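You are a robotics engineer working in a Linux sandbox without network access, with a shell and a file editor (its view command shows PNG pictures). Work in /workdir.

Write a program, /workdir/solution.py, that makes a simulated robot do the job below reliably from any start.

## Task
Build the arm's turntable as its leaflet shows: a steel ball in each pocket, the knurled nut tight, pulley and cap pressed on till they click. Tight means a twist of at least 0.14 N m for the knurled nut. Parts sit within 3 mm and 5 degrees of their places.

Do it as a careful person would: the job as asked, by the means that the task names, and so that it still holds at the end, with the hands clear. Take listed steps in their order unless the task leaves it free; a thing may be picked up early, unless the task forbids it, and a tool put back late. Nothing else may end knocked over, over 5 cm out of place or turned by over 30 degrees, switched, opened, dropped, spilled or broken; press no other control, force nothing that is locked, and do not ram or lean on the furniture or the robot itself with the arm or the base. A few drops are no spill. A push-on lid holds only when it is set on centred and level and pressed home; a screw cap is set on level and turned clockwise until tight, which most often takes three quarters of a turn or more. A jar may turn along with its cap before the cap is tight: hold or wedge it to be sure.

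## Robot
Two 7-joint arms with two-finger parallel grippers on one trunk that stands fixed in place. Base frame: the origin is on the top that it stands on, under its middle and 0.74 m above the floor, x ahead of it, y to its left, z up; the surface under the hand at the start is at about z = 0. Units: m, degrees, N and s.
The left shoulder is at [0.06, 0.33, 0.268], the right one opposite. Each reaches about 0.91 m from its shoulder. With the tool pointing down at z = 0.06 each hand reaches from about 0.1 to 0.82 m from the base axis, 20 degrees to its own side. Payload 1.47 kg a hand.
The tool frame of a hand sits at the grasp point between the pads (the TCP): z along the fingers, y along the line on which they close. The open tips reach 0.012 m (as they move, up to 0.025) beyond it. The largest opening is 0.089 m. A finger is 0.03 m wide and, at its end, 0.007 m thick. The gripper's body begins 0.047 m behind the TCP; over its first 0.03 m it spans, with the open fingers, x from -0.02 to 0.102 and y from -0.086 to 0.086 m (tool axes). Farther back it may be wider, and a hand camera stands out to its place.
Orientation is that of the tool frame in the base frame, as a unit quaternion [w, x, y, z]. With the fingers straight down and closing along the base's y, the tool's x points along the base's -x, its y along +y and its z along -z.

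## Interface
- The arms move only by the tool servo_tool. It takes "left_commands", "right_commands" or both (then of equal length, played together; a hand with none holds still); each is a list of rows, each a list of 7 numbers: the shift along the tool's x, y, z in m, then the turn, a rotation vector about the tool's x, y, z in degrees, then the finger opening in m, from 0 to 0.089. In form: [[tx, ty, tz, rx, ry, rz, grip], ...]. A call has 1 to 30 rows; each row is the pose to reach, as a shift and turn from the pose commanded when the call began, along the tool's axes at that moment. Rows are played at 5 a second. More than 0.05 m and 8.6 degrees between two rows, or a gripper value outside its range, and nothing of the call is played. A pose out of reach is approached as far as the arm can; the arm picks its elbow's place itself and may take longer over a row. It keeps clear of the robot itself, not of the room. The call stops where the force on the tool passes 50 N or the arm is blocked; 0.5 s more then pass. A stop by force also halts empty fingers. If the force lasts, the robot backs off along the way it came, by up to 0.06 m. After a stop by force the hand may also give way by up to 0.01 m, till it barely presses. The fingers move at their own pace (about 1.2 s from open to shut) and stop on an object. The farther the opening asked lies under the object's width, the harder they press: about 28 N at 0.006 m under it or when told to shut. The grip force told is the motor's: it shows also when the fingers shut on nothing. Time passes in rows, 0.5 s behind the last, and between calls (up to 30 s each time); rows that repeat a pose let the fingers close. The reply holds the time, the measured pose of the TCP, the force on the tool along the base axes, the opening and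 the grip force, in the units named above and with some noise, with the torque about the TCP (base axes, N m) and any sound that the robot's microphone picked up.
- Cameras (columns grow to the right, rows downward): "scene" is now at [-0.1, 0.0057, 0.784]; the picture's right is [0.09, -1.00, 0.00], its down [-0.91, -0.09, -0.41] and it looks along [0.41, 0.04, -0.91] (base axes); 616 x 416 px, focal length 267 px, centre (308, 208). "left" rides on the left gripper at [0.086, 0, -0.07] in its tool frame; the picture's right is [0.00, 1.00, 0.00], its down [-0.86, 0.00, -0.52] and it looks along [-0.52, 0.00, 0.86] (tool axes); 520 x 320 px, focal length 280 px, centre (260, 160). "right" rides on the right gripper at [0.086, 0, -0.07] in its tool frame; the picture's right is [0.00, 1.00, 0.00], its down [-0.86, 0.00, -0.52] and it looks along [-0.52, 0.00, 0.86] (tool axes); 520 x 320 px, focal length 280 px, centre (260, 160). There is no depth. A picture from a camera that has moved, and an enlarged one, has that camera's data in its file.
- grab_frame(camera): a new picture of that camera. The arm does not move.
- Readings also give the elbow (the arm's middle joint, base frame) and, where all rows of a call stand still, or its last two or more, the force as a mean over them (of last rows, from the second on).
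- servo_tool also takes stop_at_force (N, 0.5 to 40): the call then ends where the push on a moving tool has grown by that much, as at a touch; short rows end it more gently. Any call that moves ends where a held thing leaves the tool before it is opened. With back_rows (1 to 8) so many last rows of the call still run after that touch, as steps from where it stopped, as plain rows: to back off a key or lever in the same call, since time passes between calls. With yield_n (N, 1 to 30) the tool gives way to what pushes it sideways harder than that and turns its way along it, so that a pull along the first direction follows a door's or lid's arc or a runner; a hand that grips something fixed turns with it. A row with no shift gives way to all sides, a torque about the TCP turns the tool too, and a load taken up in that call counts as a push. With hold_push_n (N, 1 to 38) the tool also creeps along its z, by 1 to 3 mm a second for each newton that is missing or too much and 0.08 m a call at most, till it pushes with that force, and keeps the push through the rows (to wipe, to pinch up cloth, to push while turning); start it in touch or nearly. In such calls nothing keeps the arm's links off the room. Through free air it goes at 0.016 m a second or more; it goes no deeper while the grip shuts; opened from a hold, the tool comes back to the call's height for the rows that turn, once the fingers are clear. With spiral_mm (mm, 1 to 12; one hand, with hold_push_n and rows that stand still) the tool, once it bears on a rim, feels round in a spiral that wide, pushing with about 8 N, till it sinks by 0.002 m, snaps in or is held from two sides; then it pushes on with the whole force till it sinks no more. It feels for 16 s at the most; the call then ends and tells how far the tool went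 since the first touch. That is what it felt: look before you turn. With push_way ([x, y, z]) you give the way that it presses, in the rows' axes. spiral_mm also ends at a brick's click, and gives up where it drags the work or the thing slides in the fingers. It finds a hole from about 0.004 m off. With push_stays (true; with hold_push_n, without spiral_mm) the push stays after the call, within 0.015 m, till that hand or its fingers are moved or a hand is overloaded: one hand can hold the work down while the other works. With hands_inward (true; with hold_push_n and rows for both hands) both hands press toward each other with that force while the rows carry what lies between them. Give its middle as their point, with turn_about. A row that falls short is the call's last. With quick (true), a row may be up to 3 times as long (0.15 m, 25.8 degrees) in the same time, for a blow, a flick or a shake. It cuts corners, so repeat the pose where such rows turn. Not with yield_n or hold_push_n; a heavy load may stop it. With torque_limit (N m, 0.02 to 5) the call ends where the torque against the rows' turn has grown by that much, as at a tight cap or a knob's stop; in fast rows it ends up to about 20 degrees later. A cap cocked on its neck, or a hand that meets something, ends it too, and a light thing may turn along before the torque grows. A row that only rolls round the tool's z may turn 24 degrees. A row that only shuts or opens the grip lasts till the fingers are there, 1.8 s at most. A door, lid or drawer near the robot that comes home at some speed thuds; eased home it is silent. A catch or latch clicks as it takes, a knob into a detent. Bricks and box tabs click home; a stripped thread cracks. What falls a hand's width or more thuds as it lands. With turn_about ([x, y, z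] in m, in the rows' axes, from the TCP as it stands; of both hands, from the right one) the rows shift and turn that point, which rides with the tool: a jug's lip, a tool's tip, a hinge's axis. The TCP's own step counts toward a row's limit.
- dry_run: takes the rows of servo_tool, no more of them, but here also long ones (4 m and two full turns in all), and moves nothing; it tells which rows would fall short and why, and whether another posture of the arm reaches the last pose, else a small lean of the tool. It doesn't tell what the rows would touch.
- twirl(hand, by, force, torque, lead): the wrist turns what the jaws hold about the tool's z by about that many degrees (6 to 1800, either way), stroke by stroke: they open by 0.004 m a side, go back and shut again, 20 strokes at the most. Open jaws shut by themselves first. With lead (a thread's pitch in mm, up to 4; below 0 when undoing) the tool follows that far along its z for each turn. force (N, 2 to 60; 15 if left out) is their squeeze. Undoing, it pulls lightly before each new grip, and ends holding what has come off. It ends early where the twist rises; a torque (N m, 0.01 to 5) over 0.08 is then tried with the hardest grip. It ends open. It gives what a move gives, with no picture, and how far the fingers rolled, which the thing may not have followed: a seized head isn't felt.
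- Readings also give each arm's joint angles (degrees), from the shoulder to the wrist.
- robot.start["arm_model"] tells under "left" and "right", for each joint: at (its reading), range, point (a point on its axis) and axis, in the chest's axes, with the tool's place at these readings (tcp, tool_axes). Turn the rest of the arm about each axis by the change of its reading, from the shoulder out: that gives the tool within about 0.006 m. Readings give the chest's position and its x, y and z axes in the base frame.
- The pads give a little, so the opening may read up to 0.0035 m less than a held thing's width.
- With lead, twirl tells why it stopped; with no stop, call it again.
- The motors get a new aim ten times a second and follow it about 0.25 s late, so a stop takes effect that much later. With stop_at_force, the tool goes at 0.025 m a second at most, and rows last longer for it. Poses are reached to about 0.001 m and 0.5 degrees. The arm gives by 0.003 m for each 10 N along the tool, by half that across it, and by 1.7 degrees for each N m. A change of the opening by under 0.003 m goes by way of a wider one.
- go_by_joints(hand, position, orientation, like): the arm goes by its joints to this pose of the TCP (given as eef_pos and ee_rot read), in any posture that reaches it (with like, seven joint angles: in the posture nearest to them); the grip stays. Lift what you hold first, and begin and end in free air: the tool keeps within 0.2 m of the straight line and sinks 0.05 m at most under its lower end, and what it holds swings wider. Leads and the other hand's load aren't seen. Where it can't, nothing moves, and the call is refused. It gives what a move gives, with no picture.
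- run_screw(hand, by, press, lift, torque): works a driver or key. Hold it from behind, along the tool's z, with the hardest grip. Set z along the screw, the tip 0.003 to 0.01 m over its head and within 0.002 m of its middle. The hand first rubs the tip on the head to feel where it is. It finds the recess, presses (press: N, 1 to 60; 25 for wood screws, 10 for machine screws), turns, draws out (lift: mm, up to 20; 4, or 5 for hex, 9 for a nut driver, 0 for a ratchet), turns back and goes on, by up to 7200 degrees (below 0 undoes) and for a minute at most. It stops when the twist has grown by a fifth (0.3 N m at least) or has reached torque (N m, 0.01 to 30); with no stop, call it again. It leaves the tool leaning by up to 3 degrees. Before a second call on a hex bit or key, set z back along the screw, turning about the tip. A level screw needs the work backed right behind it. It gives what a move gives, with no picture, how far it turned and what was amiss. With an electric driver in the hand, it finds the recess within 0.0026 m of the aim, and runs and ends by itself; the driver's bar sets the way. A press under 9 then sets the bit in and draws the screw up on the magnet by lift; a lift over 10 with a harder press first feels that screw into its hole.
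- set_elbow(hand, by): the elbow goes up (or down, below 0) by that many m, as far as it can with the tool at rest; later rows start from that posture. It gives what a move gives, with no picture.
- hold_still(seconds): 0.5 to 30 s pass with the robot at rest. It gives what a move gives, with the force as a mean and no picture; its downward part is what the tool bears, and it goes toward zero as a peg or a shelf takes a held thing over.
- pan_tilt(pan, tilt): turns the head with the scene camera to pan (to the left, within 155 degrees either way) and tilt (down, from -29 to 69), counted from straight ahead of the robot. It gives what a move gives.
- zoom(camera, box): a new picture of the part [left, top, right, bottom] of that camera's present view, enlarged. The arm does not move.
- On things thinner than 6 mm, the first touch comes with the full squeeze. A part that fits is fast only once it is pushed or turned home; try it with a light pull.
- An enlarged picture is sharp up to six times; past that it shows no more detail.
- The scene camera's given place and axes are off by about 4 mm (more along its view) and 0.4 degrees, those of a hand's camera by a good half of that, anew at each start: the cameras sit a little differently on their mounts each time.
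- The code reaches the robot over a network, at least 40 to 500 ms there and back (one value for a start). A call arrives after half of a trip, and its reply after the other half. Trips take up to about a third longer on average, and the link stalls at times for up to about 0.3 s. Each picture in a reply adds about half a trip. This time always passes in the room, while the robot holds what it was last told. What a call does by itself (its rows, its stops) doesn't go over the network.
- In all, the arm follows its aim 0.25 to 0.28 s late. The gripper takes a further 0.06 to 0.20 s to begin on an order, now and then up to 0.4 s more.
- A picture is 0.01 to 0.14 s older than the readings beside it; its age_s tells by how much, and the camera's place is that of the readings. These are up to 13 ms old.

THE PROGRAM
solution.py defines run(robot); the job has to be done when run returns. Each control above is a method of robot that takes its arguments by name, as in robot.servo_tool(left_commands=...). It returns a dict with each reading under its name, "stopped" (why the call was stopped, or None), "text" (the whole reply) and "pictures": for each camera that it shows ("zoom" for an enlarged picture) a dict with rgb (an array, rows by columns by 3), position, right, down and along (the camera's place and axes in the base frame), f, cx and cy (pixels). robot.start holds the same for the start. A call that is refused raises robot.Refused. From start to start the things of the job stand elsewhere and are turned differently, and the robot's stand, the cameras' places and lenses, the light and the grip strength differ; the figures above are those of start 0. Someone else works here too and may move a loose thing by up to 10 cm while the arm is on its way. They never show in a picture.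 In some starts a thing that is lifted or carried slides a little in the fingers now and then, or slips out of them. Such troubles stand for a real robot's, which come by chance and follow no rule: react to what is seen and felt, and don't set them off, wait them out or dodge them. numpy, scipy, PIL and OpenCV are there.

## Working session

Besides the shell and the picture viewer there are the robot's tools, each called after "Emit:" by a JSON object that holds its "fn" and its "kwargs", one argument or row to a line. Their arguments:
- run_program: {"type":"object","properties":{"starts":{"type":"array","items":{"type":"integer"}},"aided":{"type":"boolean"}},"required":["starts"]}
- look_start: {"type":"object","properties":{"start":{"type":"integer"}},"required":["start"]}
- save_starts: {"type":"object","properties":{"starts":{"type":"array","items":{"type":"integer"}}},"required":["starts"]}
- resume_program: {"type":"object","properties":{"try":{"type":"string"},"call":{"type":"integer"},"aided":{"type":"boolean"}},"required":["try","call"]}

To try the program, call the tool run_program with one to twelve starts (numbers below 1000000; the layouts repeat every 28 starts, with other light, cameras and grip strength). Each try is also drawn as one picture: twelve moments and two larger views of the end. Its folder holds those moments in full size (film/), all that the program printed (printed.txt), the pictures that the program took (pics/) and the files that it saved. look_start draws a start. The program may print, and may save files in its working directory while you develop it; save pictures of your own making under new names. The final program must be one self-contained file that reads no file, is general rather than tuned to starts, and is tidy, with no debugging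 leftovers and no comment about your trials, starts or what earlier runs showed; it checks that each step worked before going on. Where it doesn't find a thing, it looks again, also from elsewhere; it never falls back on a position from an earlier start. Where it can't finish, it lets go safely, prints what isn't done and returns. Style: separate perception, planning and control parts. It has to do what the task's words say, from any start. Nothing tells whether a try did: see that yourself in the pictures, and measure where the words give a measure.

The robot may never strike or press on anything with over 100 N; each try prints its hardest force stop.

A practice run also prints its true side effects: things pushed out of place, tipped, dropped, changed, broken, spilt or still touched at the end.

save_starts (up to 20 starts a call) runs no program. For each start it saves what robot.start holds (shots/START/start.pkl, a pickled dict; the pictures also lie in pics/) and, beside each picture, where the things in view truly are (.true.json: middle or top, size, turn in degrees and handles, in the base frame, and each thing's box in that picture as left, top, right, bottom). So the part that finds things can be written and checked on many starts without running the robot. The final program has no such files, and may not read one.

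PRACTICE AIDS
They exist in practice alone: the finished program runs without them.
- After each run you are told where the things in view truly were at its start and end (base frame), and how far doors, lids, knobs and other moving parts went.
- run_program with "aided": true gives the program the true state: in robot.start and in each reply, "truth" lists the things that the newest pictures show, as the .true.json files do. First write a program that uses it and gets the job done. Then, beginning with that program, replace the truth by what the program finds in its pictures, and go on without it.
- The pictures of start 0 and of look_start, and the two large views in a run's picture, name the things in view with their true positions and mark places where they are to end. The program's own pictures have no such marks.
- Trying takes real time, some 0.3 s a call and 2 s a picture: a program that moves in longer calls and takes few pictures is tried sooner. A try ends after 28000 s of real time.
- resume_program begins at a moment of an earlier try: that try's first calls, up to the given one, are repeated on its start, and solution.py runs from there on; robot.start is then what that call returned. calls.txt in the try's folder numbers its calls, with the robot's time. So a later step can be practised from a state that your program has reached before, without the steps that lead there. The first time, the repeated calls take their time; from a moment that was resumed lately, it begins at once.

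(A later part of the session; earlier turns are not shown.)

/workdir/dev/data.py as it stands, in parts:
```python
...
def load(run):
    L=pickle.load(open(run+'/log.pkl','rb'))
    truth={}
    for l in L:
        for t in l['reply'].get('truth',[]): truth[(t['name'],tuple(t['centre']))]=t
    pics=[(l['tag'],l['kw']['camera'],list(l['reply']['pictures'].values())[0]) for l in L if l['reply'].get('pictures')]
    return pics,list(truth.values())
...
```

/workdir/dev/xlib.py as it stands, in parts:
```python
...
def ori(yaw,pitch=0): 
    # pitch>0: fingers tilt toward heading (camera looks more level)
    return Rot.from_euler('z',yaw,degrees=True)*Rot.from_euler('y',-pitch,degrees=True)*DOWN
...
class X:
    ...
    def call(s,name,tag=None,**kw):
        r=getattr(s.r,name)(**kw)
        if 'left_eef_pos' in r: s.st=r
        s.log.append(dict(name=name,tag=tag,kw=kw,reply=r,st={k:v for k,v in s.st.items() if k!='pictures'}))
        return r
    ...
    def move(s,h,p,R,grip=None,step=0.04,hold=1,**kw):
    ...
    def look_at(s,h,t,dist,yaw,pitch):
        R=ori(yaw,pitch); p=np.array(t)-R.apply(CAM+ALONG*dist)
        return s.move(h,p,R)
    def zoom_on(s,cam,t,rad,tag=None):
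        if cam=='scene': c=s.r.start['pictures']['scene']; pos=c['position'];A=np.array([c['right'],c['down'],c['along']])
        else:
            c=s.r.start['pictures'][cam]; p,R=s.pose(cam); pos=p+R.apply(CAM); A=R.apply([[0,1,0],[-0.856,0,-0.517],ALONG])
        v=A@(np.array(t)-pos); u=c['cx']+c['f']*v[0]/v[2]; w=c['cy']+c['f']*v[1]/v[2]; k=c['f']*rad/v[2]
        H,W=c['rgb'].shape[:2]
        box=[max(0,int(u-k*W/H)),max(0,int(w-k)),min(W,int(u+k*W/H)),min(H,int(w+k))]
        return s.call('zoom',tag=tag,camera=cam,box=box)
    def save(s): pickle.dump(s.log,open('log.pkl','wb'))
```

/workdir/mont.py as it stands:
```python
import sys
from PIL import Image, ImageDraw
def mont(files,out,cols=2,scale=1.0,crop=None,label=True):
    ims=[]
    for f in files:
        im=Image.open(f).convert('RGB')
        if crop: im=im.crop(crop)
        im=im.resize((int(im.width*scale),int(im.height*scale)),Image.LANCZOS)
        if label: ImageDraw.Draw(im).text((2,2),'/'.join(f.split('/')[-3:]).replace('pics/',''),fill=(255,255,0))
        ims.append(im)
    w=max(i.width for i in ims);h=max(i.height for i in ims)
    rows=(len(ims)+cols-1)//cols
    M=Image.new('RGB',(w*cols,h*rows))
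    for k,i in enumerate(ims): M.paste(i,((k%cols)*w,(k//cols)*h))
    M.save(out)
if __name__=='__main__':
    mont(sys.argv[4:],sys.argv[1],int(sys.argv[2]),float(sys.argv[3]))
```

```bash
cd /workdir && cat > dev/m1.py <<'E'
def tip(w): return (12.3+math.sqrt(55**2-(w*500-9.035)**2)-42.04)/1000
B=np.array([0.225,0.032])
def grip(x,h,g,n=4):
    x.grip[h]=g
    r=x.call('servo_tool',**{h+'_commands':[[0,0,0,0,0,0,g]]*n})
    print('  grip',r[h+'_opening'],r[h+'_gripper_force'],r[h+'_ft_force'],r['stopped'],r.get('sound'))
    return r
def pick(x,h,xy,w,tipz,yaw,tag,squeeze=0.006):
    z=tipz+tip(w);R=ori(yaw)
    x.move(h,[*xy,0.14],R,grip=w+0.016)
    x.move(h,[*xy,z],R,step=0.02,stop_at_force=5)
    grip(x,h,max(0,w-squeeze))
    x.move(h,[*xy,0.15],R)
    x.call('zoom',tag='held_'+tag,camera=h,box=[160,20,360,143])
def run(robot):
    x=X(robot)
    try:
        x.move('right',[0.33,-0.3,0.25],ori(-30))
        h='left'
        pick(x,h,(0.209,0.224),0.044,0.009,20,'cage')
        x.move(h,[*B,0.15],ori(20))
        x.call('grab_frame',tag='over',camera=h)
        r=x.move(h,[*B,0.016+0.009+tip(0.044)-0.003],ori(20),step=0.01,stop_at_force=5);print(r['text'])
        grip(x,h,0.056)
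        x.move(h,[*B,0.15],ori(20))
        x.look_at(h,[*B,0.02],0.22,20,-15); x.zoom_on(h,[*B,0.03],0.08,'asm_cage')
        x.look_at(h,[*B,0.02],0.22,20,20); x.zoom_on(h,[*B,0.03],0.08,'asm_cage')
    finally: x.save()
E
(echo 'from scipy.spatial.transform import Rotation'; cat dev/xlib.py dev/kin.py dev/m1.py) > solution.py
```

```text
(no output)
```

Emit:
{"fn": "run_program", "kwargs": {
  "starts": [0],
  "aided": true
}}

```text
start 0: the program ran to its end; ended at 33 s after 15 calls; force stops 0; side effects: none; picture: runs/010_start0/film.png
truly, at the start (base frame, m): turntable base middle [0.225, 0.032, 0.046], turned 8.0 degrees; ball cage middle [0.209, 0.224, 0.009], turned 92.0 degrees; steel ball middle [0.268, -0.332, 0.01], turned 126.0 degrees; steel ball middle [0.114, -0.077, 0.01], turned 4.0 degrees; steel ball middle [0.425, -0.056, 0.01], turned -133.0 degrees; steel ball middle [0.341, -0.138, 0.014], turned -142.0 degrees; steel ball middle [0.413, -0.125, 0.01], turned -86.0 degrees; steel ball middle [0.337, -0.299, 0.01], turned 12.0 degrees; steel ball middle [0.334, -0.037, 0.01], turned -146.0 degrees; steel ball middle [0.404, -0.175, 0.01], turned -92.0 degrees; steel ball middle [0.045, -0.152, 0.01], turned -25.0 degrees; platter middle [0.378, 0.309, 0.014], turned 180.0 degrees; sealed bearing middle [0.439, -0.005, 0.005], turned -61.0 degrees; nylon spacer middle [0.387, -0.289, 0.007], turned 64.0 degrees; brass washer middle [0.289, -0.147, 0.01], turned -109.0 degrees; toothed pulley middle [0.344, 0.167, 0.007], turned -101.0 degrees
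truly, at the end (base frame, m): turntable base middle [0.225, 0.032, 0.046], turned 8.0 degrees; ball cage middle [0.225, 0.032, 0.025], turned 92.0 degrees; steel ball middle [0.283, -0.261, 0.01], turned 166.0 degrees; steel ball middle [0.268, -0.332, 0.01], turned 126.0 degrees; steel ball middle [0.114, -0.077, 0.01], turned 4.0 degrees; steel ball middle [0.425, -0.056, 0.01], turned -133.0 degrees; steel ball middle [0.341, -0.138, 0.014], turned -142.0 degrees; steel ball middle [0.413, -0.125, 0.01], turned -86.0 degrees; steel ball middle [0.337, -0.299, 0.01], turned 12.0 degrees; steel ball middle [0.334, -0.037, 0.01], turned -146.0 degrees; steel ball middle [0.404, -0.175, 0.01], turned -92.0 degrees; steel ball middle [0.045, -0.152, 0.01], turned -25.0 degrees; platter middle [0.378, 0.309, 0.014], turned 180.0 degrees; nylon spacer middle [0.387, -0.289, 0.007], turned 64.0 degrees; brass washer middle [0.289, -0.147, 0.01], turned -109.0 degrees; toothed pulley middle [0.344, 0.167, 0.007], turned -101.0 degrees
right t 2.2 -> [ 0.33 -0.3   0.25] err [1.  1.7 0.1] 0.26 [0.6, 0.0, 0.1] 0.089 None
left t 4.8 -> [0.209 0.224 0.14 ] err [ 2.  -0.1 -2.1] 0.19 [0.1, -1.2, 0.3] 0.06 None
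left t 10.7 -> [0.209  0.224  0.0327] err [0.1 0.1 1.1] 0.15 [0.4, 0.2, 0.1] 0.06 None
  grip 0.0415 15.8 [0.5, 0.4, 1.3] None None
left t 14.7 -> [0.209 0.224 0.15 ] err [-1.2  0.8 -0.2] 0.12 [-0.5, -0.3, -0.6] 0.0415 None
left t 17.4 -> [0.225 0.032 0.15 ] err [ 0.4  0.5 -0.8] 0.04 [-0.2, 0.3, -0.7] 0.0415 None
left t 23.6 -> [0.225  0.032  0.0457] err [ 0.  -0.1  4. ] 0.12 [0.2, 0.9, 3.9] 0.0415 stopped in row 12 (left hand): the force on the tool changed by as much as was asked; the commanded pose now lies on the row's line, as far along as the tool got
t: 23.6
left_eef_pos: [0.225, 0.0319, 0.0497]
left_ee_rot: [0.0, -0.174, 0.985, 0.001]
left_ft_force: [0.2, 0.9, 3.9]
left_ft_torque: [0.28, 0.1, 0.0]
left_opening: 0.0415
left_gripper_force: 16.6
left_joint angles: [143.0, -26.8, -87.8, 152.1, -46.0, 38.8, -65.5]
left_elbow: [0.1966, 0.3632, 0.5291]
right_eef_pos: [0.3313, -0.2983, 0.25]
right_ee_rot: [0.001, 0.259, 0.966, 0.0]
right_ft_force: [0.1, -0.7, 0.3]
right_ft_torque: [0.0, 0.0, 0.0]
right_opening: 0.089
right_gripper_force: 0.0
right_joint angles: [27.6, -43.2, -16.6, 147.9, -11.7, 74.2, -131.4]
right_elbow: [-0.0778, -0.4221, 0.5145]
left joints allow a turn about the tool's z of: [120.0, -270.0]
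chest position: [0.0001, -0.0, 0.2682]
chest axes: [[1.0, 0.0, 0.0], [0.0, 1.0, 0.0], [0.0, 0.0, 1.0]]
head pan, tilt: [5.4, 65.8]
stopped in row 12 (left hand): the force on the tool changed by as much as was asked; the commanded pose now lies on the row's line, as far along as the tool got
  grip 0.0562 0.0 [0.9, 0.5, -0.5] None None
left t 27.4 -> [0.225 0.032 0.15 ] err [-1.2  2.  -0.3] 0.04 [-0.1, 0.4, -0.4] 0.0562 None
left t 29.0 -> [0.2286 0.0333 0.1415] err [-0.1  0.8  0.3] 0.18 [-0.8, 0.2, 0.1] 0.0562 None
left t 31.8 -> [0.1625 0.0092 0.1217] err [-0.3 -0.4 -1.1] 0.21 [0.2, 0.0, 0.1] 0.0562 None
```

```bash
cd /workdir && ls runs/010_start0/pics && python3 mont.py m.png 2 1 runs/010_start0/pics/*.png && cat runs/010_start0/calls.txt
```

```text
000_left.json
000_left.png
000_right.json
000_right.png
000_scene.json
000_scene.png
007_zoom.json
007_zoom.png
010_left.json
010_left.png
017_zoom.json
017_zoom.png
019_zoom.json
019_zoom.png
1 2.2 s servo_tool
2 4.8 s servo_tool
3 10.7 s servo_tool
4 13.0 s servo_tool
5 14.7 s servo_tool
6 15.2 s zoom
7 17.4 s servo_tool
8 18.0 s grab_frame
9 23.6 s servo_tool
10 25.7 s servo_tool
11 27.4 s servo_tool
12 29.0 s servo_tool
13 29.4 s zoom
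14 31.8 s servo_tool
15 32.3 s zoom
```

View /workdir/m.png

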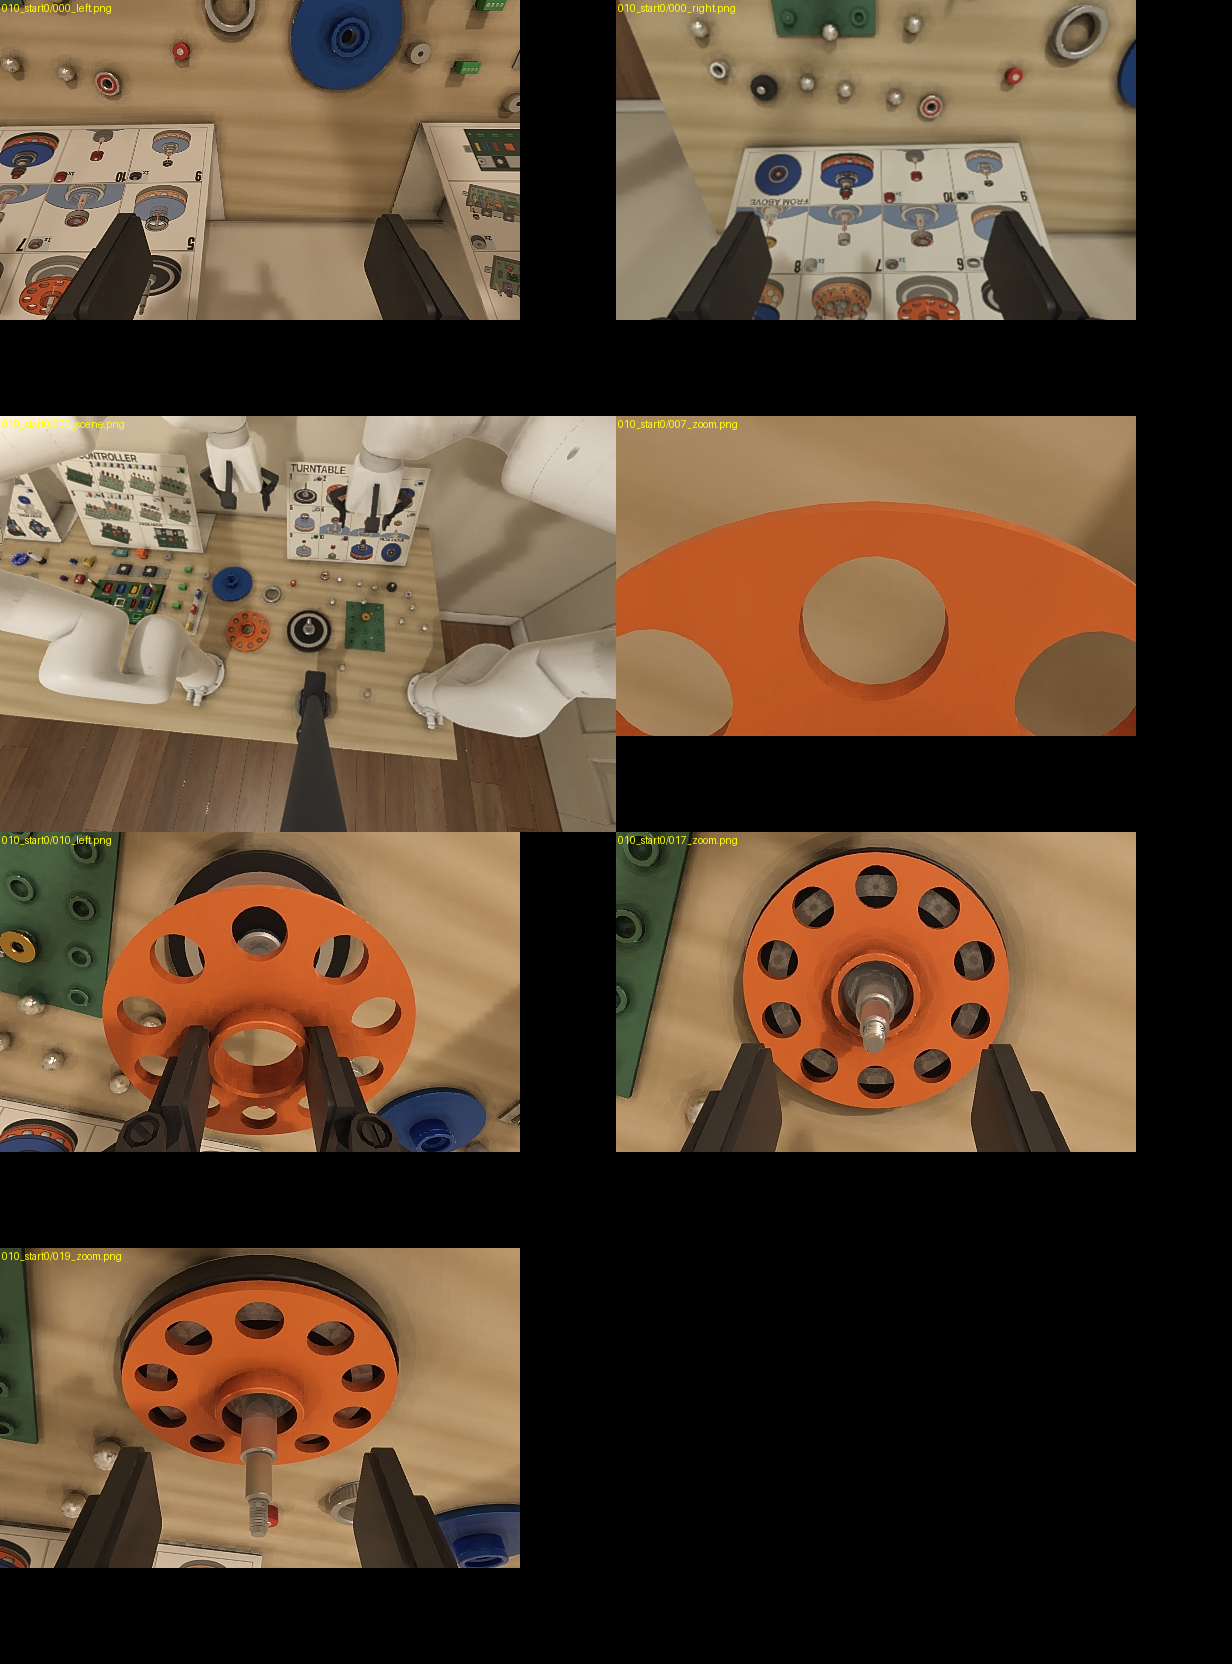

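```bash
cd /workdir && sed -i "s/^        print(h,'t',r\['t'\].*/        if r['stopped'] or np.linalg.norm(p1-p)>0.004: print(h,'t',r['t'],'->',np.round(p,4),'err',np.round((p1-p)*1000,1),r[h+'_ft_force'],r[h+'_opening'],str(r['stopped'])[:70])/" dev/xlib.py && cat > dev/m0.py <<'E'
def tip(w): return (12.3+math.sqrt(55**2-(w*500-9.035)**2)-42.04)/1000
B=np.array([0.225,0.032])
def extra(r): return [l for l in r['text'].split('\n') if not l.startswith(('left_','right_','t:','chest','head','left joints','right joints'))]
def grip(x,h,g,n=1):
    x.grip[h]=g
    r=x.call('servo_tool',**{h+'_commands':[[0,0,0,0,0,0,g]]*n})
    if extra(r) or r[h+'_gripper_force']: print('  grip',r['t'],r[h+'_opening'],r[h+'_gripper_force'],extra(r))
    return r
def pick(x,h,xy,w,tipz,yaw,tag,squeeze=0.007,wide=0.016):
    z=tipz+tip(w);R=ori(yaw)
    x.move(h,[*xy,0.14],R,grip=w+wide)
    x.move(h,[*xy,z+0.02],R)
    x.move(h,[*xy,z],R,step=0.02,stop_at_force=5)
    grip(x,h,max(0,w-squeeze))
    x.move(h,[*xy,0.15],R)
    x.call('zoom',tag='held_'+tag,camera=h,box=[180,180,340,280])
def asm(x,h,tag,yaw,z=0.04,r=0.08):
    x.look_at(h,[*B,z],0.22,yaw,-15); x.zoom_on(h,[*B,z],r,'asm_'+tag)
    x.look_at(h,[*B,z],0.22,yaw,20); x.zoom_on(h,[*B,z],r,'asm_'+tag)
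E
cat > dev/m2.py <<'E'
def run(robot):
    x=X(robot)
    try:
        x.move('left',[0.3,0.3,0.25],ori(20))
        h='right'
        balls=[(0.268,-0.332,.0095),(0.425,-0.056,.0095),(0.413,-0.125,.0095),(0.337,-0.299,.0095),(0.334,-0.037,.0095),(0.283,-0.261,.0095),(0.404,-0.175,.0095)]
        for b,k in zip(balls,(0,1,2,4,5,7,8)):
            pick(x,h,b[:2],0.019,b[2]-0.0045,-90,'ball',wide=0.012)
            a=20+36*k; p=B+0.052*np.array([np.cos(np.radians(a)),np.sin(np.radians(a))]); yaw=(a+200)%180-200
            x.move(h,[*p,0.15],ori(yaw)); x.move(h,[*p,0.075],ori(yaw))
            x.move(h,[*p,0.0295+tip(0.019)],ori(yaw),step=0.02,stop_at_force=5)
            grip(x,h,0.025)
            x.move(h,[*p,0.15],ori(yaw))
        asm(x,h,'balls',-90,0.03)
        x.move(h,[0.3,-0.3,0.25],ori(-60))
        h='left'
        pick(x,h,(0.378,0.309),0.044,0.012,20,'platter')
        x.move(h,[*B,0.15],ori(20))
        r=x.move(h,[*B,0.035+0.012+tip(0.044)-0.003],ori(20),step=0.01,stop_at_force=5);print(extra(r))
        grip(x,h,0.056)
        x.move(h,[*B,0.15],ori(20))
        asm(x,h,'platter',20)
        pick(x,h,(0.344,0.167),0.059,0.003,20,'pulley')
    finally: x.save()
E
cat > dev/mk.sh <<'E'
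(echo 'from scipy.spatial.transform import Rotation'; cat dev/xlib.py dev/kin.py dev/m0.py dev/$1.py) > solution.py
E
sh dev/mk.sh m2
```

```text
(no output)
```

Emit:
{"fn": "resume_program", "kwargs": {
  "try": "runs/010_start0",
  "call": 14,
  "aided": true
}}

```text
start 0: the program crashed; ended at 181 s after 79 calls; force stops 0; side effects: none; picture: runs/011_start0/film.png
truly, at the start (base frame, m): turntable base middle [0.225, 0.032, 0.046], turned 8.0 degrees; ball cage middle [0.209, 0.224, 0.009], turned 92.0 degrees; steel ball middle [0.268, -0.332, 0.01], turned 126.0 degrees; steel ball middle [0.114, -0.077, 0.01], turned 4.0 degrees; steel ball middle [0.425, -0.056, 0.01], turned -133.0 degrees; steel ball middle [0.341, -0.138, 0.014], turned -142.0 degrees; steel ball middle [0.413, -0.125, 0.01], turned -86.0 degrees; steel ball middle [0.337, -0.299, 0.01], turned 12.0 degrees; steel ball middle [0.334, -0.037, 0.01], turned -146.0 degrees; steel ball middle [0.404, -0.175, 0.01], turned -92.0 degrees; steel ball middle [0.045, -0.152, 0.01], turned -25.0 degrees; platter middle [0.378, 0.309, 0.014], turned 180.0 degrees; sealed bearing middle [0.439, -0.005, 0.005], turned -61.0 degrees; nylon spacer middle [0.387, -0.289, 0.007], turned 64.0 degrees; brass washer middle [0.289, -0.147, 0.01], turned -109.0 degrees; toothed pulley middle [0.344, 0.167, 0.007], turned -101.0 degrees
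truly, at the end (base frame, m): turntable base middle [0.225, 0.032, 0.046], turned 8.0 degrees; ball cage middle [0.225, 0.032, 0.025], turned 92.0 degrees; steel ball middle [0.228, -0.021, 0.026], turned 169.0 degrees; steel ball middle [0.274, 0.049, 0.026], turned 55.0 degrees; steel ball middle [0.114, -0.077, 0.01], turned 4.0 degrees; steel ball middle [0.254, 0.075, 0.026], turned -167.0 degrees; steel ball middle [0.223, 0.085, 0.026], turned -84.0 degrees; steel ball middle [0.175, 0.048, 0.026], turned -98.0 degrees; steel ball middle [0.177, 0.015, 0.026], turned 145.0 degrees; steel ball middle [0.256, -0.009, 0.026], turned -54.0 degrees; steel ball middle [0.045, -0.152, 0.01], turned -25.0 degrees; platter middle [0.378, 0.309, 0.014], turned 180.0 degrees; sealed bearing middle [0.439, -0.005, 0.005], turned -61.0 degrees; nylon spacer middle [0.387, -0.289, 0.007], turned 64.0 degrees; brass washer middle [0.289, -0.147, 0.01], turned -109.0 degrees; toothed pulley middle [0.344, 0.167, 0.007], turned -101.0 degrees
  grip 42.0 0.0191 27.2 []
  grip 52.8 0.0252 0.1 []
  grip 63.3 0.0186 28.1 []
  grip 82.8 0.0185 27.8 []
  grip 93.0 0.0242 0.1 []
  grip 103.7 0.0189 27.6 []
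  grip 115.0 0.0251 0.1 []
  grip 126.6 0.0188 28.0 []
  grip 137.2 0.025 0.1 []
  grip 147.9 0.0188 27.9 []
  grip 167.3 0.019 27.9 []
Traceback (most recent call last):
  File "solution.py", line 164, in run
    asm(x,h,'balls',-90,0.03)
    ~~~^^^^^^^^^^^^^^^^^^^^^^
  File "solution.py", line 149, in asm
    x.look_at(h,[*B,z],0.22,yaw,-15); x.zoom_on(h,[*B,z],r,'asm_'+tag)
                                      ~~~~~~~~~^^^^^^^^^^^^^^^^^^^^^^^
  File "solution.py", line 37, in zoom_on
    c=s.r.start['pictures'][cam]; p,R=s.pose(cam); pos=p+R.apply(CAM); A=R.apply([[0,1,0],[-0.856,0,-0.517],ALONG])
      ~~~~~~~~~~~~~~~~~~~~~^^^^^
KeyError: 'right'
```

```bash
cd /workdir && python3 - <<'E'
s=open('dev/xlib.py').read()
s=s.replace("c=s.r.start['pictures'][cam]; p,R","c=dict(f=280,cx=260,cy=160,rgb=np.zeros((320,520,3))); p,R")
open('dev/xlib.py','w').write(s)
s=open('dev/m2.py').read()
a=s.index("        x.move('left',[0.3,0.3");b=s.index("        asm(x,h,'balls'")
s=s[:a]+"        h='right'\n"+s[b:]
open('dev/m3.py','w').write(s)
E
sh dev/mk.sh m3; tail -3 runs/011_start0/calls.txt
```

```text
91 177.1 s servo_tool
92 178.9 s servo_tool
93 181.2 s servo_tool
```

Emit:
{"fn": "resume_program", "kwargs": {
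  "try": "runs/011_start0",
  "call": 79,
  "aided": true
}}

```text
start 0: the program ran to its end; ended at 197 s after 25 calls; force stops 0; side effects: turn pulley is still touched; picture: runs/012_start0/film.png
truly, at the start (base frame, m): turntable base middle [0.225, 0.032, 0.046], turned 8.0 degrees; ball cage middle [0.209, 0.224, 0.009], turned 92.0 degrees; steel ball middle [0.268, -0.332, 0.01], turned 126.0 degrees; steel ball middle [0.114, -0.077, 0.01], turned 4.0 degrees; steel ball middle [0.425, -0.056, 0.01], turned -133.0 degrees; steel ball middle [0.341, -0.138, 0.014], turned -142.0 degrees; steel ball middle [0.413, -0.125, 0.01], turned -86.0 degrees; steel ball middle [0.337, -0.299, 0.01], turned 12.0 degrees; steel ball middle [0.334, -0.037, 0.01], turned -146.0 degrees; steel ball middle [0.404, -0.175, 0.01], turned -92.0 degrees; steel ball middle [0.045, -0.152, 0.01], turned -25.0 degrees; platter middle [0.378, 0.309, 0.014], turned 180.0 degrees; sealed bearing middle [0.439, -0.005, 0.005], turned -61.0 degrees; nylon spacer middle [0.387, -0.289, 0.007], turned 64.0 degrees; brass washer middle [0.289, -0.147, 0.01], turned -109.0 degrees; toothed pulley middle [0.344, 0.167, 0.007], turned -101.0 degrees
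truly, at the end (base frame, m): turntable base middle [0.225, 0.032, 0.046], turned 8.0 degrees; ball cage middle [0.225, 0.032, 0.025], turned 92.0 degrees; steel ball middle [0.114, -0.077, 0.01], turned 4.0 degrees; steel ball middle [0.341, -0.138, 0.014], turned -142.0 degrees; steel ball middle [0.224, 0.085, 0.025], turned -84.0 degrees; steel ball middle [0.176, 0.013, 0.025], turned 145.0 degrees; steel ball middle [0.404, -0.175, 0.01], turned -92.0 degrees; steel ball middle [0.045, -0.152, 0.01], turned -25.0 degrees; platter middle [0.224, 0.031, 0.049], turned 180.0 degrees; sealed bearing middle [0.439, -0.005, 0.005], turned -61.0 degrees; nylon spacer middle [0.387, -0.289, 0.007], turned 64.0 degrees; brass washer middle [0.289, -0.147, 0.01], turned -109.0 degrees; toothed pulley middle [0.345, 0.169, 0.132], turned -101.0 degrees; knurled nut middle [0.411, -0.235, 0.011], turned -46.0 degrees; encoder cap middle [0.397, 0.101, 0.007], turned -117.0 degrees; blue fuse middle [0.316, 0.405, 0.019], turned -90.0 degrees
right t 160.2 -> [ 0.3  -0.3   0.25] err [-4.1  0.8 -1.5] [0.3, 0.8, 0.0] 0.0185 None
  grip 168.2 0.0436 27.2 []
left t 177.1 -> [0.225  0.032  0.0677] err [ 0.7 -0.8 23.2] [-0.4, -0.1, -2.9] 0.0436 stopped in row 8 (left hand): the force on the tool changed by as much
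["stopped in row 8 (left hand): the force on the tool changed by as much as was asked; the commanded pose now lies on the row's line, as far along as the tool got"]
  grip 193.8 0.0581 21.4 []
```

```bash
cd /workdir && tail -2 runs/012_start0/calls.txt && cat > dev/m4.py <<'E'
def probe(x,h,xy,z0,z1,yaw,dz=0.001,lim=25):
    out=[]
    for z in np.arange(z0,z1,-dz):
        r=x.move(h,[*xy,z],ori(yaw),hold=2)
        out.append(f"{z*1000:.0f}:{r[h+'_eef_pos'][2]*1000:.1f}/{r[h+'_ft_force'][2]}{extra(r) or ''}")
        if r[h+'_ft_force'][2]>lim: break
    print(' '.join(out))
def run(robot):
    x=X(robot)
    try:
        x.grip['left']=0.052;x.grip['right']=0.012
        h='left'; C=B+[-0.001,-0.001]
        x.move(h,[*C,0.15],ori(20))
        z=0.042+0.003+tip(0.059)
        x.move(h,[*C,z+0.025],ori(20))
        probe(x,h,C,z+0.024,z-0.012,20,lim=35)
        grip(x,h,0.07)
        x.move(h,[*B,0.15],ori(20))
        asm(x,h,'pulley',20,0.05)
    finally: x.save()
E
sh dev/mk.sh m4
```

```text
103 195.7 s servo_tool
104 196.1 s zoom
```

Emit:
{"fn": "resume_program", "kwargs": {
  "try": "runs/012_start0",
  "call": 104,
  "aided": true
}}

```text
start 0: the program ran to its end; ended at 263 s after 44 calls; force stops 0; side effects: none; picture: runs/013_start0/film.png
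truly, at the start (base frame, m): turntable base middle [0.225, 0.032, 0.046], turned 8.0 degrees; ball cage middle [0.209, 0.224, 0.009], turned 92.0 degrees; steel ball middle [0.268, -0.332, 0.01], turned 126.0 degrees; steel ball middle [0.114, -0.077, 0.01], turned 4.0 degrees; steel ball middle [0.425, -0.056, 0.01], turned -133.0 degrees; steel ball middle [0.341, -0.138, 0.014], turned -142.0 degrees; steel ball middle [0.413, -0.125, 0.01], turned -86.0 degrees; steel ball middle [0.337, -0.299, 0.01], turned 12.0 degrees; steel ball middle [0.334, -0.037, 0.01], turned -146.0 degrees; steel ball middle [0.404, -0.175, 0.01], turned -92.0 degrees; steel ball middle [0.045, -0.152, 0.01], turned -25.0 degrees; platter middle [0.378, 0.309, 0.014], turned 180.0 degrees; sealed bearing middle [0.439, -0.005, 0.005], turned -61.0 degrees; nylon spacer middle [0.387, -0.289, 0.007], turned 64.0 degrees; brass washer middle [0.289, -0.147, 0.01], turned -109.0 degrees; toothed pulley middle [0.344, 0.167, 0.007], turned -101.0 degrees
truly, at the end (base frame, m): turntable base middle [0.225, 0.032, 0.046], turned 8.0 degrees; ball cage middle [0.225, 0.032, 0.025], turned 92.0 degrees; steel ball middle [0.114, -0.077, 0.01], turned 4.0 degrees; steel ball middle [0.175, 0.014, 0.025], turned 145.0 degrees; steel ball middle [0.404, -0.175, 0.01], turned -92.0 degrees; steel ball middle [0.045, -0.152, 0.01], turned -25.0 degrees; platter middle [0.225, 0.031, 0.049], turned 178.0 degrees; sealed bearing middle [0.439, -0.005, 0.005], turned -61.0 degrees; nylon spacer middle [0.387, -0.289, 0.007], turned 64.0 degrees; brass washer middle [0.289, -0.147, 0.01], turned -109.0 degrees; toothed pulley middle [0.225, 0.031, 0.05], turned -102.0 degrees; knurled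 nut middle [0.411, -0.235, 0.011], turned -46.0 degrees; encoder cap middle [0.397, 0.101, 0.007], turned -117.0 degrees; turntable leaflet middle [0.599, -0.074, 0.133], turned -89.0 degrees; yellow fuse middle [0.2, 0.405, 0.019], turned -90.0 degrees; red fuse middle [0.258, 0.405, 0.019], turned -90.0 degrees
left t 244.6 -> [0.224  0.031  0.0613] err [-0.4 -0.3  4.4] [0.2, 0.3, 7.3] 0.0582 None
left t 246.2 -> [0.224  0.031  0.0603] err [-0.3 -0.3  5.4] [-1.1, 1.9, 10.2] 0.0582 None
left t 247.8 -> [0.224  0.031  0.0593] err [-0.3 -0.3  6.3] [-0.1, 0.7, 9.7] 0.0582 None
left t 249.3 -> [0.224  0.031  0.0583] err [-0.3 -0.3  7.2] [-0.6, 4.0, 13.4] 0.0582 None
left t 250.8 -> [0.224  0.031  0.0573] err [-0.3 -0.3  8.1] [-0.7, 5.7, 16.9] 0.0582 None
left t 252.4 -> [0.224  0.031  0.0563] err [-0.3 -0.3  9. ] [-0.5, 6.7, 19.2] 0.0582 None
left t 254.0 -> [0.224  0.031  0.0553] err [-0.3 -0.3 10. ] [-1.8, 5.7, 20.1] 0.0582 None
90:91.2/0.2 89:90.2/-0.1 88:89.1/0.3 87:87.5/-1.1 86:87.6/0.4 85:86.7/-0.7 84:85.6/-0.3 83:84.3/-0.1 82:83.4/0.6 81:82.0/0.5 80:80.9/-0.7 79:79.8/0.7 78:78.6/-0.5 77:78.7/-0.3 76:77.2/-0.6 75:75.9/0.2 74:74.9/-0.3 73:74.9/-0.1 72:73.4/0.2 71:72.3/-0.4 70:71.0/-0.8 69:71.0/-0.3 68:69.4/0.2 67:68.3/0.2 66:67.3/-0.4 65:66.8/1.8 64:66.7/1.8 63:65.8/3.7['heard: snap'] 62:65.7/5.7 61:65.7/7.3 60:65.7/10.2 59:65.6/9.7 58:65.5/13.4 57:65.4/16.9 56:65.3/19.2 55:65.3/20.1
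  grip 256.4 0.07 0.1 []
```

```bash
cd /workdir && tail -1 runs/013_start0/calls.txt && python3 - <<'E'
import pickle
L=pickle.load(open('runs/013_start0/log.pkl','rb'))
for l in L:
    if 'heard' in l['reply']['text']: print({k:v for k,v in l['reply'].items() if k not in('text','truth')})
E
cat >> dev/m0.py <<'E'
def probe(x,h,xy,z0,z1,yaw,dz=0.001,lim=25):
    out=[]
    for z in np.arange(z0,z1,-dz):
        p0,R0=x.cmd[h]; d=R0.inv().apply(np.array([*xy,z])-p0)
        r=x.call('servo_tool',**{h+'_commands':[[*map(float,d),0,0,0,x.grip[h]]]*3}); x.cmd[h]=(np.array([*xy,z]),R0)
        out.append(f"{z*1000:.0f}:{r[h+'_eef_pos'][2]*1000:.1f}/{r[h+'_ft_force'][2]}{extra(r) or ''}")
        if r[h+'_ft_force'][2]>lim: break
    print(' '.join(out))
E
cat > dev/m5.py <<'E'
def run(robot):
    x=X(robot)
    try:
        x.grip['left']=0.07;x.grip['right']=0.012
        x.move('right',[0.3,-0.3,0.032],ori(-60)); grip(x,'right',0.03); x.move('right',[0.3,-0.3,0.2],ori(-60))
        h='left'; C=B+[-0.0003,-0.0005]
        x.move(h,[*B,0.17],ori(20))
        pick(x,h,(0.439,-0.005),0.032,0.004,20,'bearing')
        x.move(h,[*C,0.15],ori(20))
        x.call('zoom',tag='over',camera=h,box=[160,120,360,280])
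        z=0.057+0.004+tip(0.032)
        x.move(h,[*C,z+0.04],ori(20))
        probe(x,h,C,z+0.038,z,20,dz=0.002,lim=6)
        grip(x,h,0.042)
        x.move(h,[*B,0.15],ori(20))
        asm(x,h,'bearing',20,0.06,0.04)
        x.move('left',[0.3,0.3,0.25],ori(20))
        h='right'
        pick(x,h,(0.387,-0.289),0.019,0.004,-90,'spacer')
        x.move(h,[*C,0.15],ori(-90))
        x.call('zoom',tag='over',camera=h,box=[160,120,360,280])
        z=0.067+0.004+tip(0.019)
        x.move(h,[*C,z+0.03],ori(-90))
        probe(x,h,C,z+0.028,z-0.004,-90,dz=0.002,lim=6)
        grip(x,h,0.03)
        x.move(h,[*B,0.15],ori(-90))
        asm(x,h,'spacer',-90,0.07,0.04)
        pick(x,h,(0.289,-0.147),0.026,0.0065,-90,'washer')
        x.move(h,[*C,0.15],ori(-90))
        x.call('zoom',tag='over',camera=h,box=[160,120,360,280])
        z=0.080-0.0015+tip(0.026)
        x.move(h,[*C,z+0.018],ori(-90))
        probe(x,h,C,z+0.016,z-0.004,-90,dz=0.002,lim=6)
        grip(x,h,0.036)
        x.move(h,[*B,0.15],ori(-90))
        asm(x,h,'washer',-90,0.08,0.04)
        pick(x,h,(0.411,-0.235),0.034,0.003,-90,'nut')
        x.move(h,[*C,0.15],ori(-90))
        x.call('zoom',tag='over',camera=h,box=[160,120,360,280])
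    finally: x.save()
E
sh dev/mk.sh m5
```

```text
148 262.7 s zoom
{'stopped': None, 't': 241.5, 'left_eef_pos': [0.2236, 0.0308, 0.0658], 'left_ee_rot': [0.001, -0.173, 0.985, 0.0], 'left_ft_force': [0.2, -0.1, 3.7], 'left_mean force': [0.32, 0.24, 2.91], 'left_ft_torque': [-0.04, 0.01, 0.0], 'left_opening': 0.0582, 'left_gripper_force': 24.1, 'left_joint angles': [145.2, -65.5, -84.3, 148.2, -72.1, 72.3, -48.3], 'left_elbow': [0.3056, 0.4402, 0.3922], 'right_eef_pos': [0.2967, -0.2989, 0.249], 'right_ee_rot': [-0.001, 0.502, 0.865, 0.0], 'right_ft_force': [-0.2, -0.1, 0.3], 'right_mean force': [-0.25, 0.13, 0.08], 'right_ft_torque': [-0.02, 0.01, 0.03], 'right_opening': 0.0184, 'right_gripper_force': 0.0, 'right_joint angles': [6.6, -49.2, 0.7, 152.5, 0.6, 76.9, -112.8], 'right_elbow': [-0.1236, -0.3509, 0.4985], "left joints allow a turn about the tool's z of": [130.0, -260.0], 'chest position': [0.0001, -0.0, 0.2682], 'chest axes': [[1.0, 0.0, 0.0], [0.0, 1.0, 0.0], [0.0, 0.0, 1.0]], 'head pan, tilt': [5.4, 65.8], 'heard': 'snap', 'pictures': {}}
```

Emit:
{"fn": "resume_program", "kwargs": {
  "try": "runs/013_start0",
  "call": 148,
  "aided": true
}}

```text
start 0: the program ran to its end; ended at 430 s after 105 calls; force stops 0; side effects: turn knob is still touched; picture: runs/014_start0/film.png
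truly, at the start (base frame, m): turntable base middle [0.225, 0.032, 0.046], turned 8.0 degrees; ball cage middle [0.209, 0.224, 0.009], turned 92.0 degrees; steel ball middle [0.268, -0.332, 0.01], turned 126.0 degrees; steel ball middle [0.114, -0.077, 0.01], turned 4.0 degrees; steel ball middle [0.425, -0.056, 0.01], turned -133.0 degrees; steel ball middle [0.341, -0.138, 0.014], turned -142.0 degrees; steel ball middle [0.413, -0.125, 0.01], turned -86.0 degrees; steel ball middle [0.337, -0.299, 0.01], turned 12.0 degrees; steel ball middle [0.334, -0.037, 0.01], turned -146.0 degrees; steel ball middle [0.404, -0.175, 0.01], turned -92.0 degrees; steel ball middle [0.045, -0.152, 0.01], turned -25.0 degrees; platter middle [0.378, 0.309, 0.014], turned 180.0 degrees; sealed bearing middle [0.439, -0.005, 0.005], turned -61.0 degrees; nylon spacer middle [0.387, -0.289, 0.007], turned 64.0 degrees; brass washer middle [0.289, -0.147, 0.01], turned -109.0 degrees; toothed pulley middle [0.344, 0.167, 0.007], turned -101.0 degrees
truly, at the end (base frame, m): turntable base middle [0.225, 0.032, 0.046], turned 8.0 degrees; ball cage middle [0.225, 0.032, 0.025], turned 92.0 degrees; steel ball middle [0.114, -0.077, 0.01], turned 4.0 degrees; steel ball middle [0.341, -0.138, 0.014], turned -142.0 degrees; steel ball middle [0.404, -0.175, 0.01], turned -92.0 degrees; steel ball middle [0.045, -0.152, 0.01], turned -25.0 degrees; platter middle [0.225, 0.032, 0.049], turned 179.0 degrees; sealed bearing middle [0.225, 0.032, 0.062], turned -59.0 degrees; nylon spacer middle [0.225, 0.032, 0.074], turned 85.0 degrees; brass washer middle [0.225, 0.032, 0.082], turned -108.0 degrees; toothed pulley middle [0.225, 0.032, 0.05], turned -102.0 degrees; knurled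 nut middle [0.225, 0.031, 0.131], turned -45.0 degrees; encoder cap middle [0.397, 0.101, 0.007], turned -117.0 degrees; blue fuse middle [0.316, 0.405, 0.019], turned -90.0 degrees; red fuse middle [0.258, 0.405, 0.019], turned -90.0 degrees; yellow fuse middle [0.2, 0.405, 0.019], turned -90.0 degrees
  grip 266.2 0.0298 0.1 []
  grip 278.2 0.0313 27.5 []
124:123.7/-0.8 122:121.5/-0.1 120:120.1/-0.7 118:118.7/-0.8 116:116.0/-0.3 114:113.7/-0.6 112:112.6/-1.8 110:110.3/-0.6 108:107.9/-0.5 106:105.6/-0.8 104:103.9/1.3 102:103.9/4.0 100:100.5/0.6 98:99.2/0.5 96:96.7/0.8 94:95.1/0.3 92:93.1/0.6 90:91.4/1.1 88:89.3/1.0 86:87.8/1.6
  grip 317.2 0.0417 0.1 []
  grip 334.6 0.019 28.2 []
124:123.4/-1.2 122:122.5/-0.4 120:119.8/0.1 118:118.9/-0.9 116:116.5/-0.8 114:114.4/-0.7 112:112.5/-0.1 110:110.3/1.1 108:108.1/0.4 106:106.8/-0.6 104:104.7/1.3 102:102.8/-0.5 100:101.3/0.4 98:99.1/-0.4 96:96.4/-0.1 94:96.0/5.1
  grip 368.3 0.03 0.1 []
  grip 383.2 0.0253 27.0 []
120:120.2/-0.4 118:118.0/-0.1 116:116.6/0.4 114:114.2/-0.3 112:111.6/-0.3 110:109.2/-0.8 108:107.0/-1.1 106:105.0/-1.6 104:103.8/3.5 102:103.7/4.9 100:103.8/9.6
  grip 408.4 0.0358 0.1 []
  grip 423.9 0.0326 27.8 []
```

```bash
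cd /workdir && tail -1 runs/014_start0/calls.txt && cat > dev/m6.py <<'E'
def tr(r): return [(t['name'],t['centre'],t['yaw'],t['tilt']) for t in r.get('truth',[]) if t['name'] in('knurled nut','turntable base','encoder cap')]
def run(robot):
    x=X(robot)
    try:
        x.grip['right']=0.027
        h='right'; C=B+[-0.0003,-0.0005]
        z=0.092+0.003+tip(0.034)
        x.move(h,[*C,z+0.006],ori(-90))
        probe(x,h,C,z+0.004,z-0.009,-90,dz=0.001,lim=5)
        for k in range(4):
            r=x.call('twirl',hand=h,by=720,lead=1.25,torque=0.2)
            print(r['t'],r[h+'_eef_pos'],r[h+'_ee_rot'],r[h+'_opening'],r[h+'_ft_force'],extra(r))
            r2=x.call('zoom',tag='twirl',camera=h,box=[130,140,390,300]);print(tr(r2))
            if 'tight' in r['text'] or 'twist' in r['text']: break
        print(r['text'])
    finally: x.save()
E
sh dev/mk.sh m6
```

```text
253 430.1 s zoom
```

Emit:
{"fn": "resume_program", "kwargs": {
  "try": "runs/014_start0",
  "call": 253,
  "aided": true
}}

```text
start 0: the program ran to its end; ended at 723 s after 22 calls; force stops 0; side effects: none; picture: runs/015_start0/film.png
truly, at the start (base frame, m): turntable base middle [0.225, 0.032, 0.046], turned 8.0 degrees; ball cage middle [0.209, 0.224, 0.009], turned 92.0 degrees; steel ball middle [0.268, -0.332, 0.01], turned 126.0 degrees; steel ball middle [0.114, -0.077, 0.01], turned 4.0 degrees; steel ball middle [0.425, -0.056, 0.01], turned -133.0 degrees; steel ball middle [0.341, -0.138, 0.014], turned -142.0 degrees; steel ball middle [0.413, -0.125, 0.01], turned -86.0 degrees; steel ball middle [0.337, -0.299, 0.01], turned 12.0 degrees; steel ball middle [0.334, -0.037, 0.01], turned -146.0 degrees; steel ball middle [0.404, -0.175,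 0.01], turned -92.0 degrees; steel ball middle [0.045, -0.152, 0.01], turned -25.0 degrees; platter middle [0.378, 0.309, 0.014], turned 180.0 degrees; sealed bearing middle [0.439, -0.005, 0.005], turned -61.0 degrees; nylon spacer middle [0.387, -0.289, 0.007], turned 64.0 degrees; brass washer middle [0.289, -0.147, 0.01], turned -109.0 degrees; toothed pulley middle [0.344, 0.167, 0.007], turned -101.0 degrees
truly, at the end (base frame, m): turntable base middle [0.225, 0.031, 0.046], turned 6.0 degrees; ball cage middle [0.225, 0.031, 0.025], turned 90.0 degrees; steel ball middle [0.114, -0.077, 0.01], turned 4.0 degrees; steel ball middle [0.341, -0.138, 0.014], turned -142.0 degrees; steel ball middle [0.175, 0.014, 0.025], turned 144.0 degrees; steel ball middle [0.404, -0.175, 0.01], turned -92.0 degrees; steel ball middle [0.045, -0.152, 0.01], turned -25.0 degrees; platter middle [0.225, 0.03, 0.049], turned 178.0 degrees; sealed bearing middle [0.445, -0.016, 0.005], turned -58.0 degrees; nylon spacer middle [0.225, 0.03, 0.064], turned 65.0 degrees; brass washer middle [0.225, 0.031, 0.079], turned -114.0 degrees; toothed pulley middle [0.225, 0.03, 0.05], turned -102.0 degrees; knurled nut middle [0.328, -0.257, 0.011], turned -45.0 degrees; encoder cap middle [0.397, 0.101, 0.007], turned -117.0 degrees; blue fuse middle [0.316, 0.405, 0.019], turned -90.0 degrees; red fuse middle [0.258, 0.405, 0.019], turned -90.0 degrees
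124:124.1/0.4 123:123.2/-0.2 122:122.1/-0.2 121:121.0/-0.6 120:121.0/-0.2 119:119.9/0.6 118:119.1/0.2 117:117.8/1.1 116:116.8/-0.7 115:115.7/1.4 114:113.7/-0.2 113:113.7/-0.3 112:113.0/0.1
503.8 [0.2245, 0.032, 0.1109] [0.001, -0.707, 0.708, 0.0] 0.0138 [-0.3, -0.1, -0.3] ['fingers rolled: 720.0', 'strokes: 7']
[('turntable base', [0.225, 0.031, 0.046], 7.0, 0), ('knurled nut', [0.328, -0.257, 0.011], -45.0, 0), ('encoder cap', [0.397, 0.101, 0.007], -117.0, 0)]
575.7 [0.2249, 0.031, 0.1095] [0.0, 0.999, -0.038, -0.003] 0.0146 [-0.1, 0.6, 0.1] ['fingers rolled: 647.0', 'strokes: 7']
[('turntable base', [0.225, 0.031, 0.046], 7.0, 0), ('knurled nut', [0.328, -0.257, 0.011], -45.0, 0), ('encoder cap', [0.397, 0.101, 0.007], -117.0, 0)]
648.1 [0.2256, 0.0312, 0.1088] [0.001, 0.98, 0.2, 0.0] 0.0141 [-0.1, 0.0, -0.2] ['fingers rolled: 692.0', 'strokes: 9']
[('turntable base', [0.225, 0.031, 0.046], 6.0, 0), ('knurled nut', [0.328, -0.257, 0.011], -45.0, 0), ('encoder cap', [0.397, 0.101, 0.007], -117.0, 0)]
722.3 [0.2249, 0.0306, 0.1076] [-0.001, 0.976, 0.216, 0.003] 0.0141 [0.2, -0.1, 0.4] ['fingers rolled: 539.0', 'strokes: 10']
[('turntable base', [0.225, 0.031, 0.046], 6.0, 0), ('knurled nut', [0.328, -0.257, 0.011], -45.0, 0), ('encoder cap', [0.397, 0.101, 0.007], -117.0, 0)]
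t: 722.3
left_eef_pos: [0.3003, 0.2984, 0.2492]
left_ee_rot: [-0.002, -0.175, 0.985, 0.001]
left_ft_force: [-0.2, 1.1, -0.1]
left_mean force: [0.02, -0.06, 0.14]
left_ft_torque: [-0.06, 0.03, -0.01]
left_opening: 0.0426
left_gripper_force: 0.1
left_joint angles: [104.0, -98.2, -40.9, 144.0, -50.9, 123.8, -83.2]
left_elbow: [0.1644, 0.6105, 0.2667]
right_eef_pos: [0.2249, 0.0306, 0.1076]
right_ee_rot: [-0.001, 0.976, 0.216, 0.003]
right_ft_force: [0.2, -0.1, 0.4]
right_mean force: [-0.04, -0.19, -0.09]
right_ft_torque: [0.0, -0.02, -0.01]
right_opening: 0.0141
right_gripper_force: 0.1
right_joint angles: [30.6, -3.6, 35.0, 142.3, 2.9, 40.5, 38.5]
right_elbow: [0.0663, -0.292, 0.5609]
chest position: [0.0001, -0.0, 0.2682]
chest axes: [[1.0, 0.0, 0.0], [0.0, 1.0, 0.0], [0.0, 0.0, 1.0]]
head pan, tilt: [5.4, 65.8]
fingers rolled: 539.0
strokes: 10
```

```bash
cd /workdir && cat >> dev/m0.py <<'E'
def tr(r): return [(t['name'],t['centre'],t['yaw'],t['tilt']) for t in r.get('truth',[]) if t['name'] in('knurled nut','turntable base','encoder cap')]
def where(x,h,name,xy,yaw):
    x.move(h,[*xy,0.17],ori(yaw))
    r=x.call('grab_frame',tag='hover',camera=h)
    c=[t['centre'] for t in r['truth'] if t['name']==name]
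    print(name,c)
    return c[0][:2] if c else xy
def drop(x,h,C,z,yaw,w):
    x.move(h,[*C,0.15],ori(yaw)); x.move(h,[*C,0.125],ori(yaw))
    x.move(h,[*C,z],ori(yaw),step=0.01,stop_at_force=5)
    grip(x,h,w+0.01); x.move(h,[*C,0.15],ori(yaw))
E
cat > dev/m7.py <<'E'
def run(robot):
    x=X(robot)
    try:
        x.grip['left']=0.07;x.grip['right']=0.012
        x.move('right',[0.3,-0.3,0.032],ori(-60)); grip(x,'right',0.03); x.move('right',[0.3,-0.3,0.2],ori(-60))
        h='left'; C=B+[-0.0003,-0.0005]
        x.move(h,[*B,0.17],ori(20))
        pick(x,h,where(x,h,'sealed bearing',(0.439,-0.005),20),0.032,0.004,20,'bearing')
        drop(x,h,C,0.06+0.004+tip(0.032),20,0.032)
        x.move('left',[0.3,0.3,0.25],ori(20))
        h='right'
        pick(x,h,where(x,h,'nylon spacer',(0.387,-0.289),-90),0.019,0.004,-90,'spacer')
        drop(x,h,C,0.067+0.004+tip(0.019),-90,0.019)
        pick(x,h,where(x,h,'brass washer',(0.289,-0.147),-90),0.026,0.0065,-90,'washer')
        drop(x,h,C,0.080-0.0015+tip(0.026),-90,0.026)
        pick(x,h,where(x,h,'knurled nut',(0.411,-0.235),-90),0.034,0.003,-90,'nut')
        x.move(h,[*C,0.15],ori(-90))
        z=0.092+0.003+tip(0.034)
        x.move(h,[*C,z+0.006],ori(-90))
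        probe(x,h,C,z+0.004,z-0.009,-90,dz=0.001,lim=5)
        for k in range(4):
            r=x.call('twirl',hand=h,by=720,lead=1.25,torque=0.2)
            print(r['t'],r[h+'_eef_pos'],r[h+'_ee_rot'],r[h+'_opening'],r[h+'_ft_force'],extra(r))
            r2=x.call('zoom',tag='twirl',camera=h,box=[130,140,390,300]);print(tr(r2))
            if 'tight' in r['text'] or 'twist' in r['text']: break
    finally: x.save()
E
sh dev/mk.sh m7
```

```text
(no output)
```

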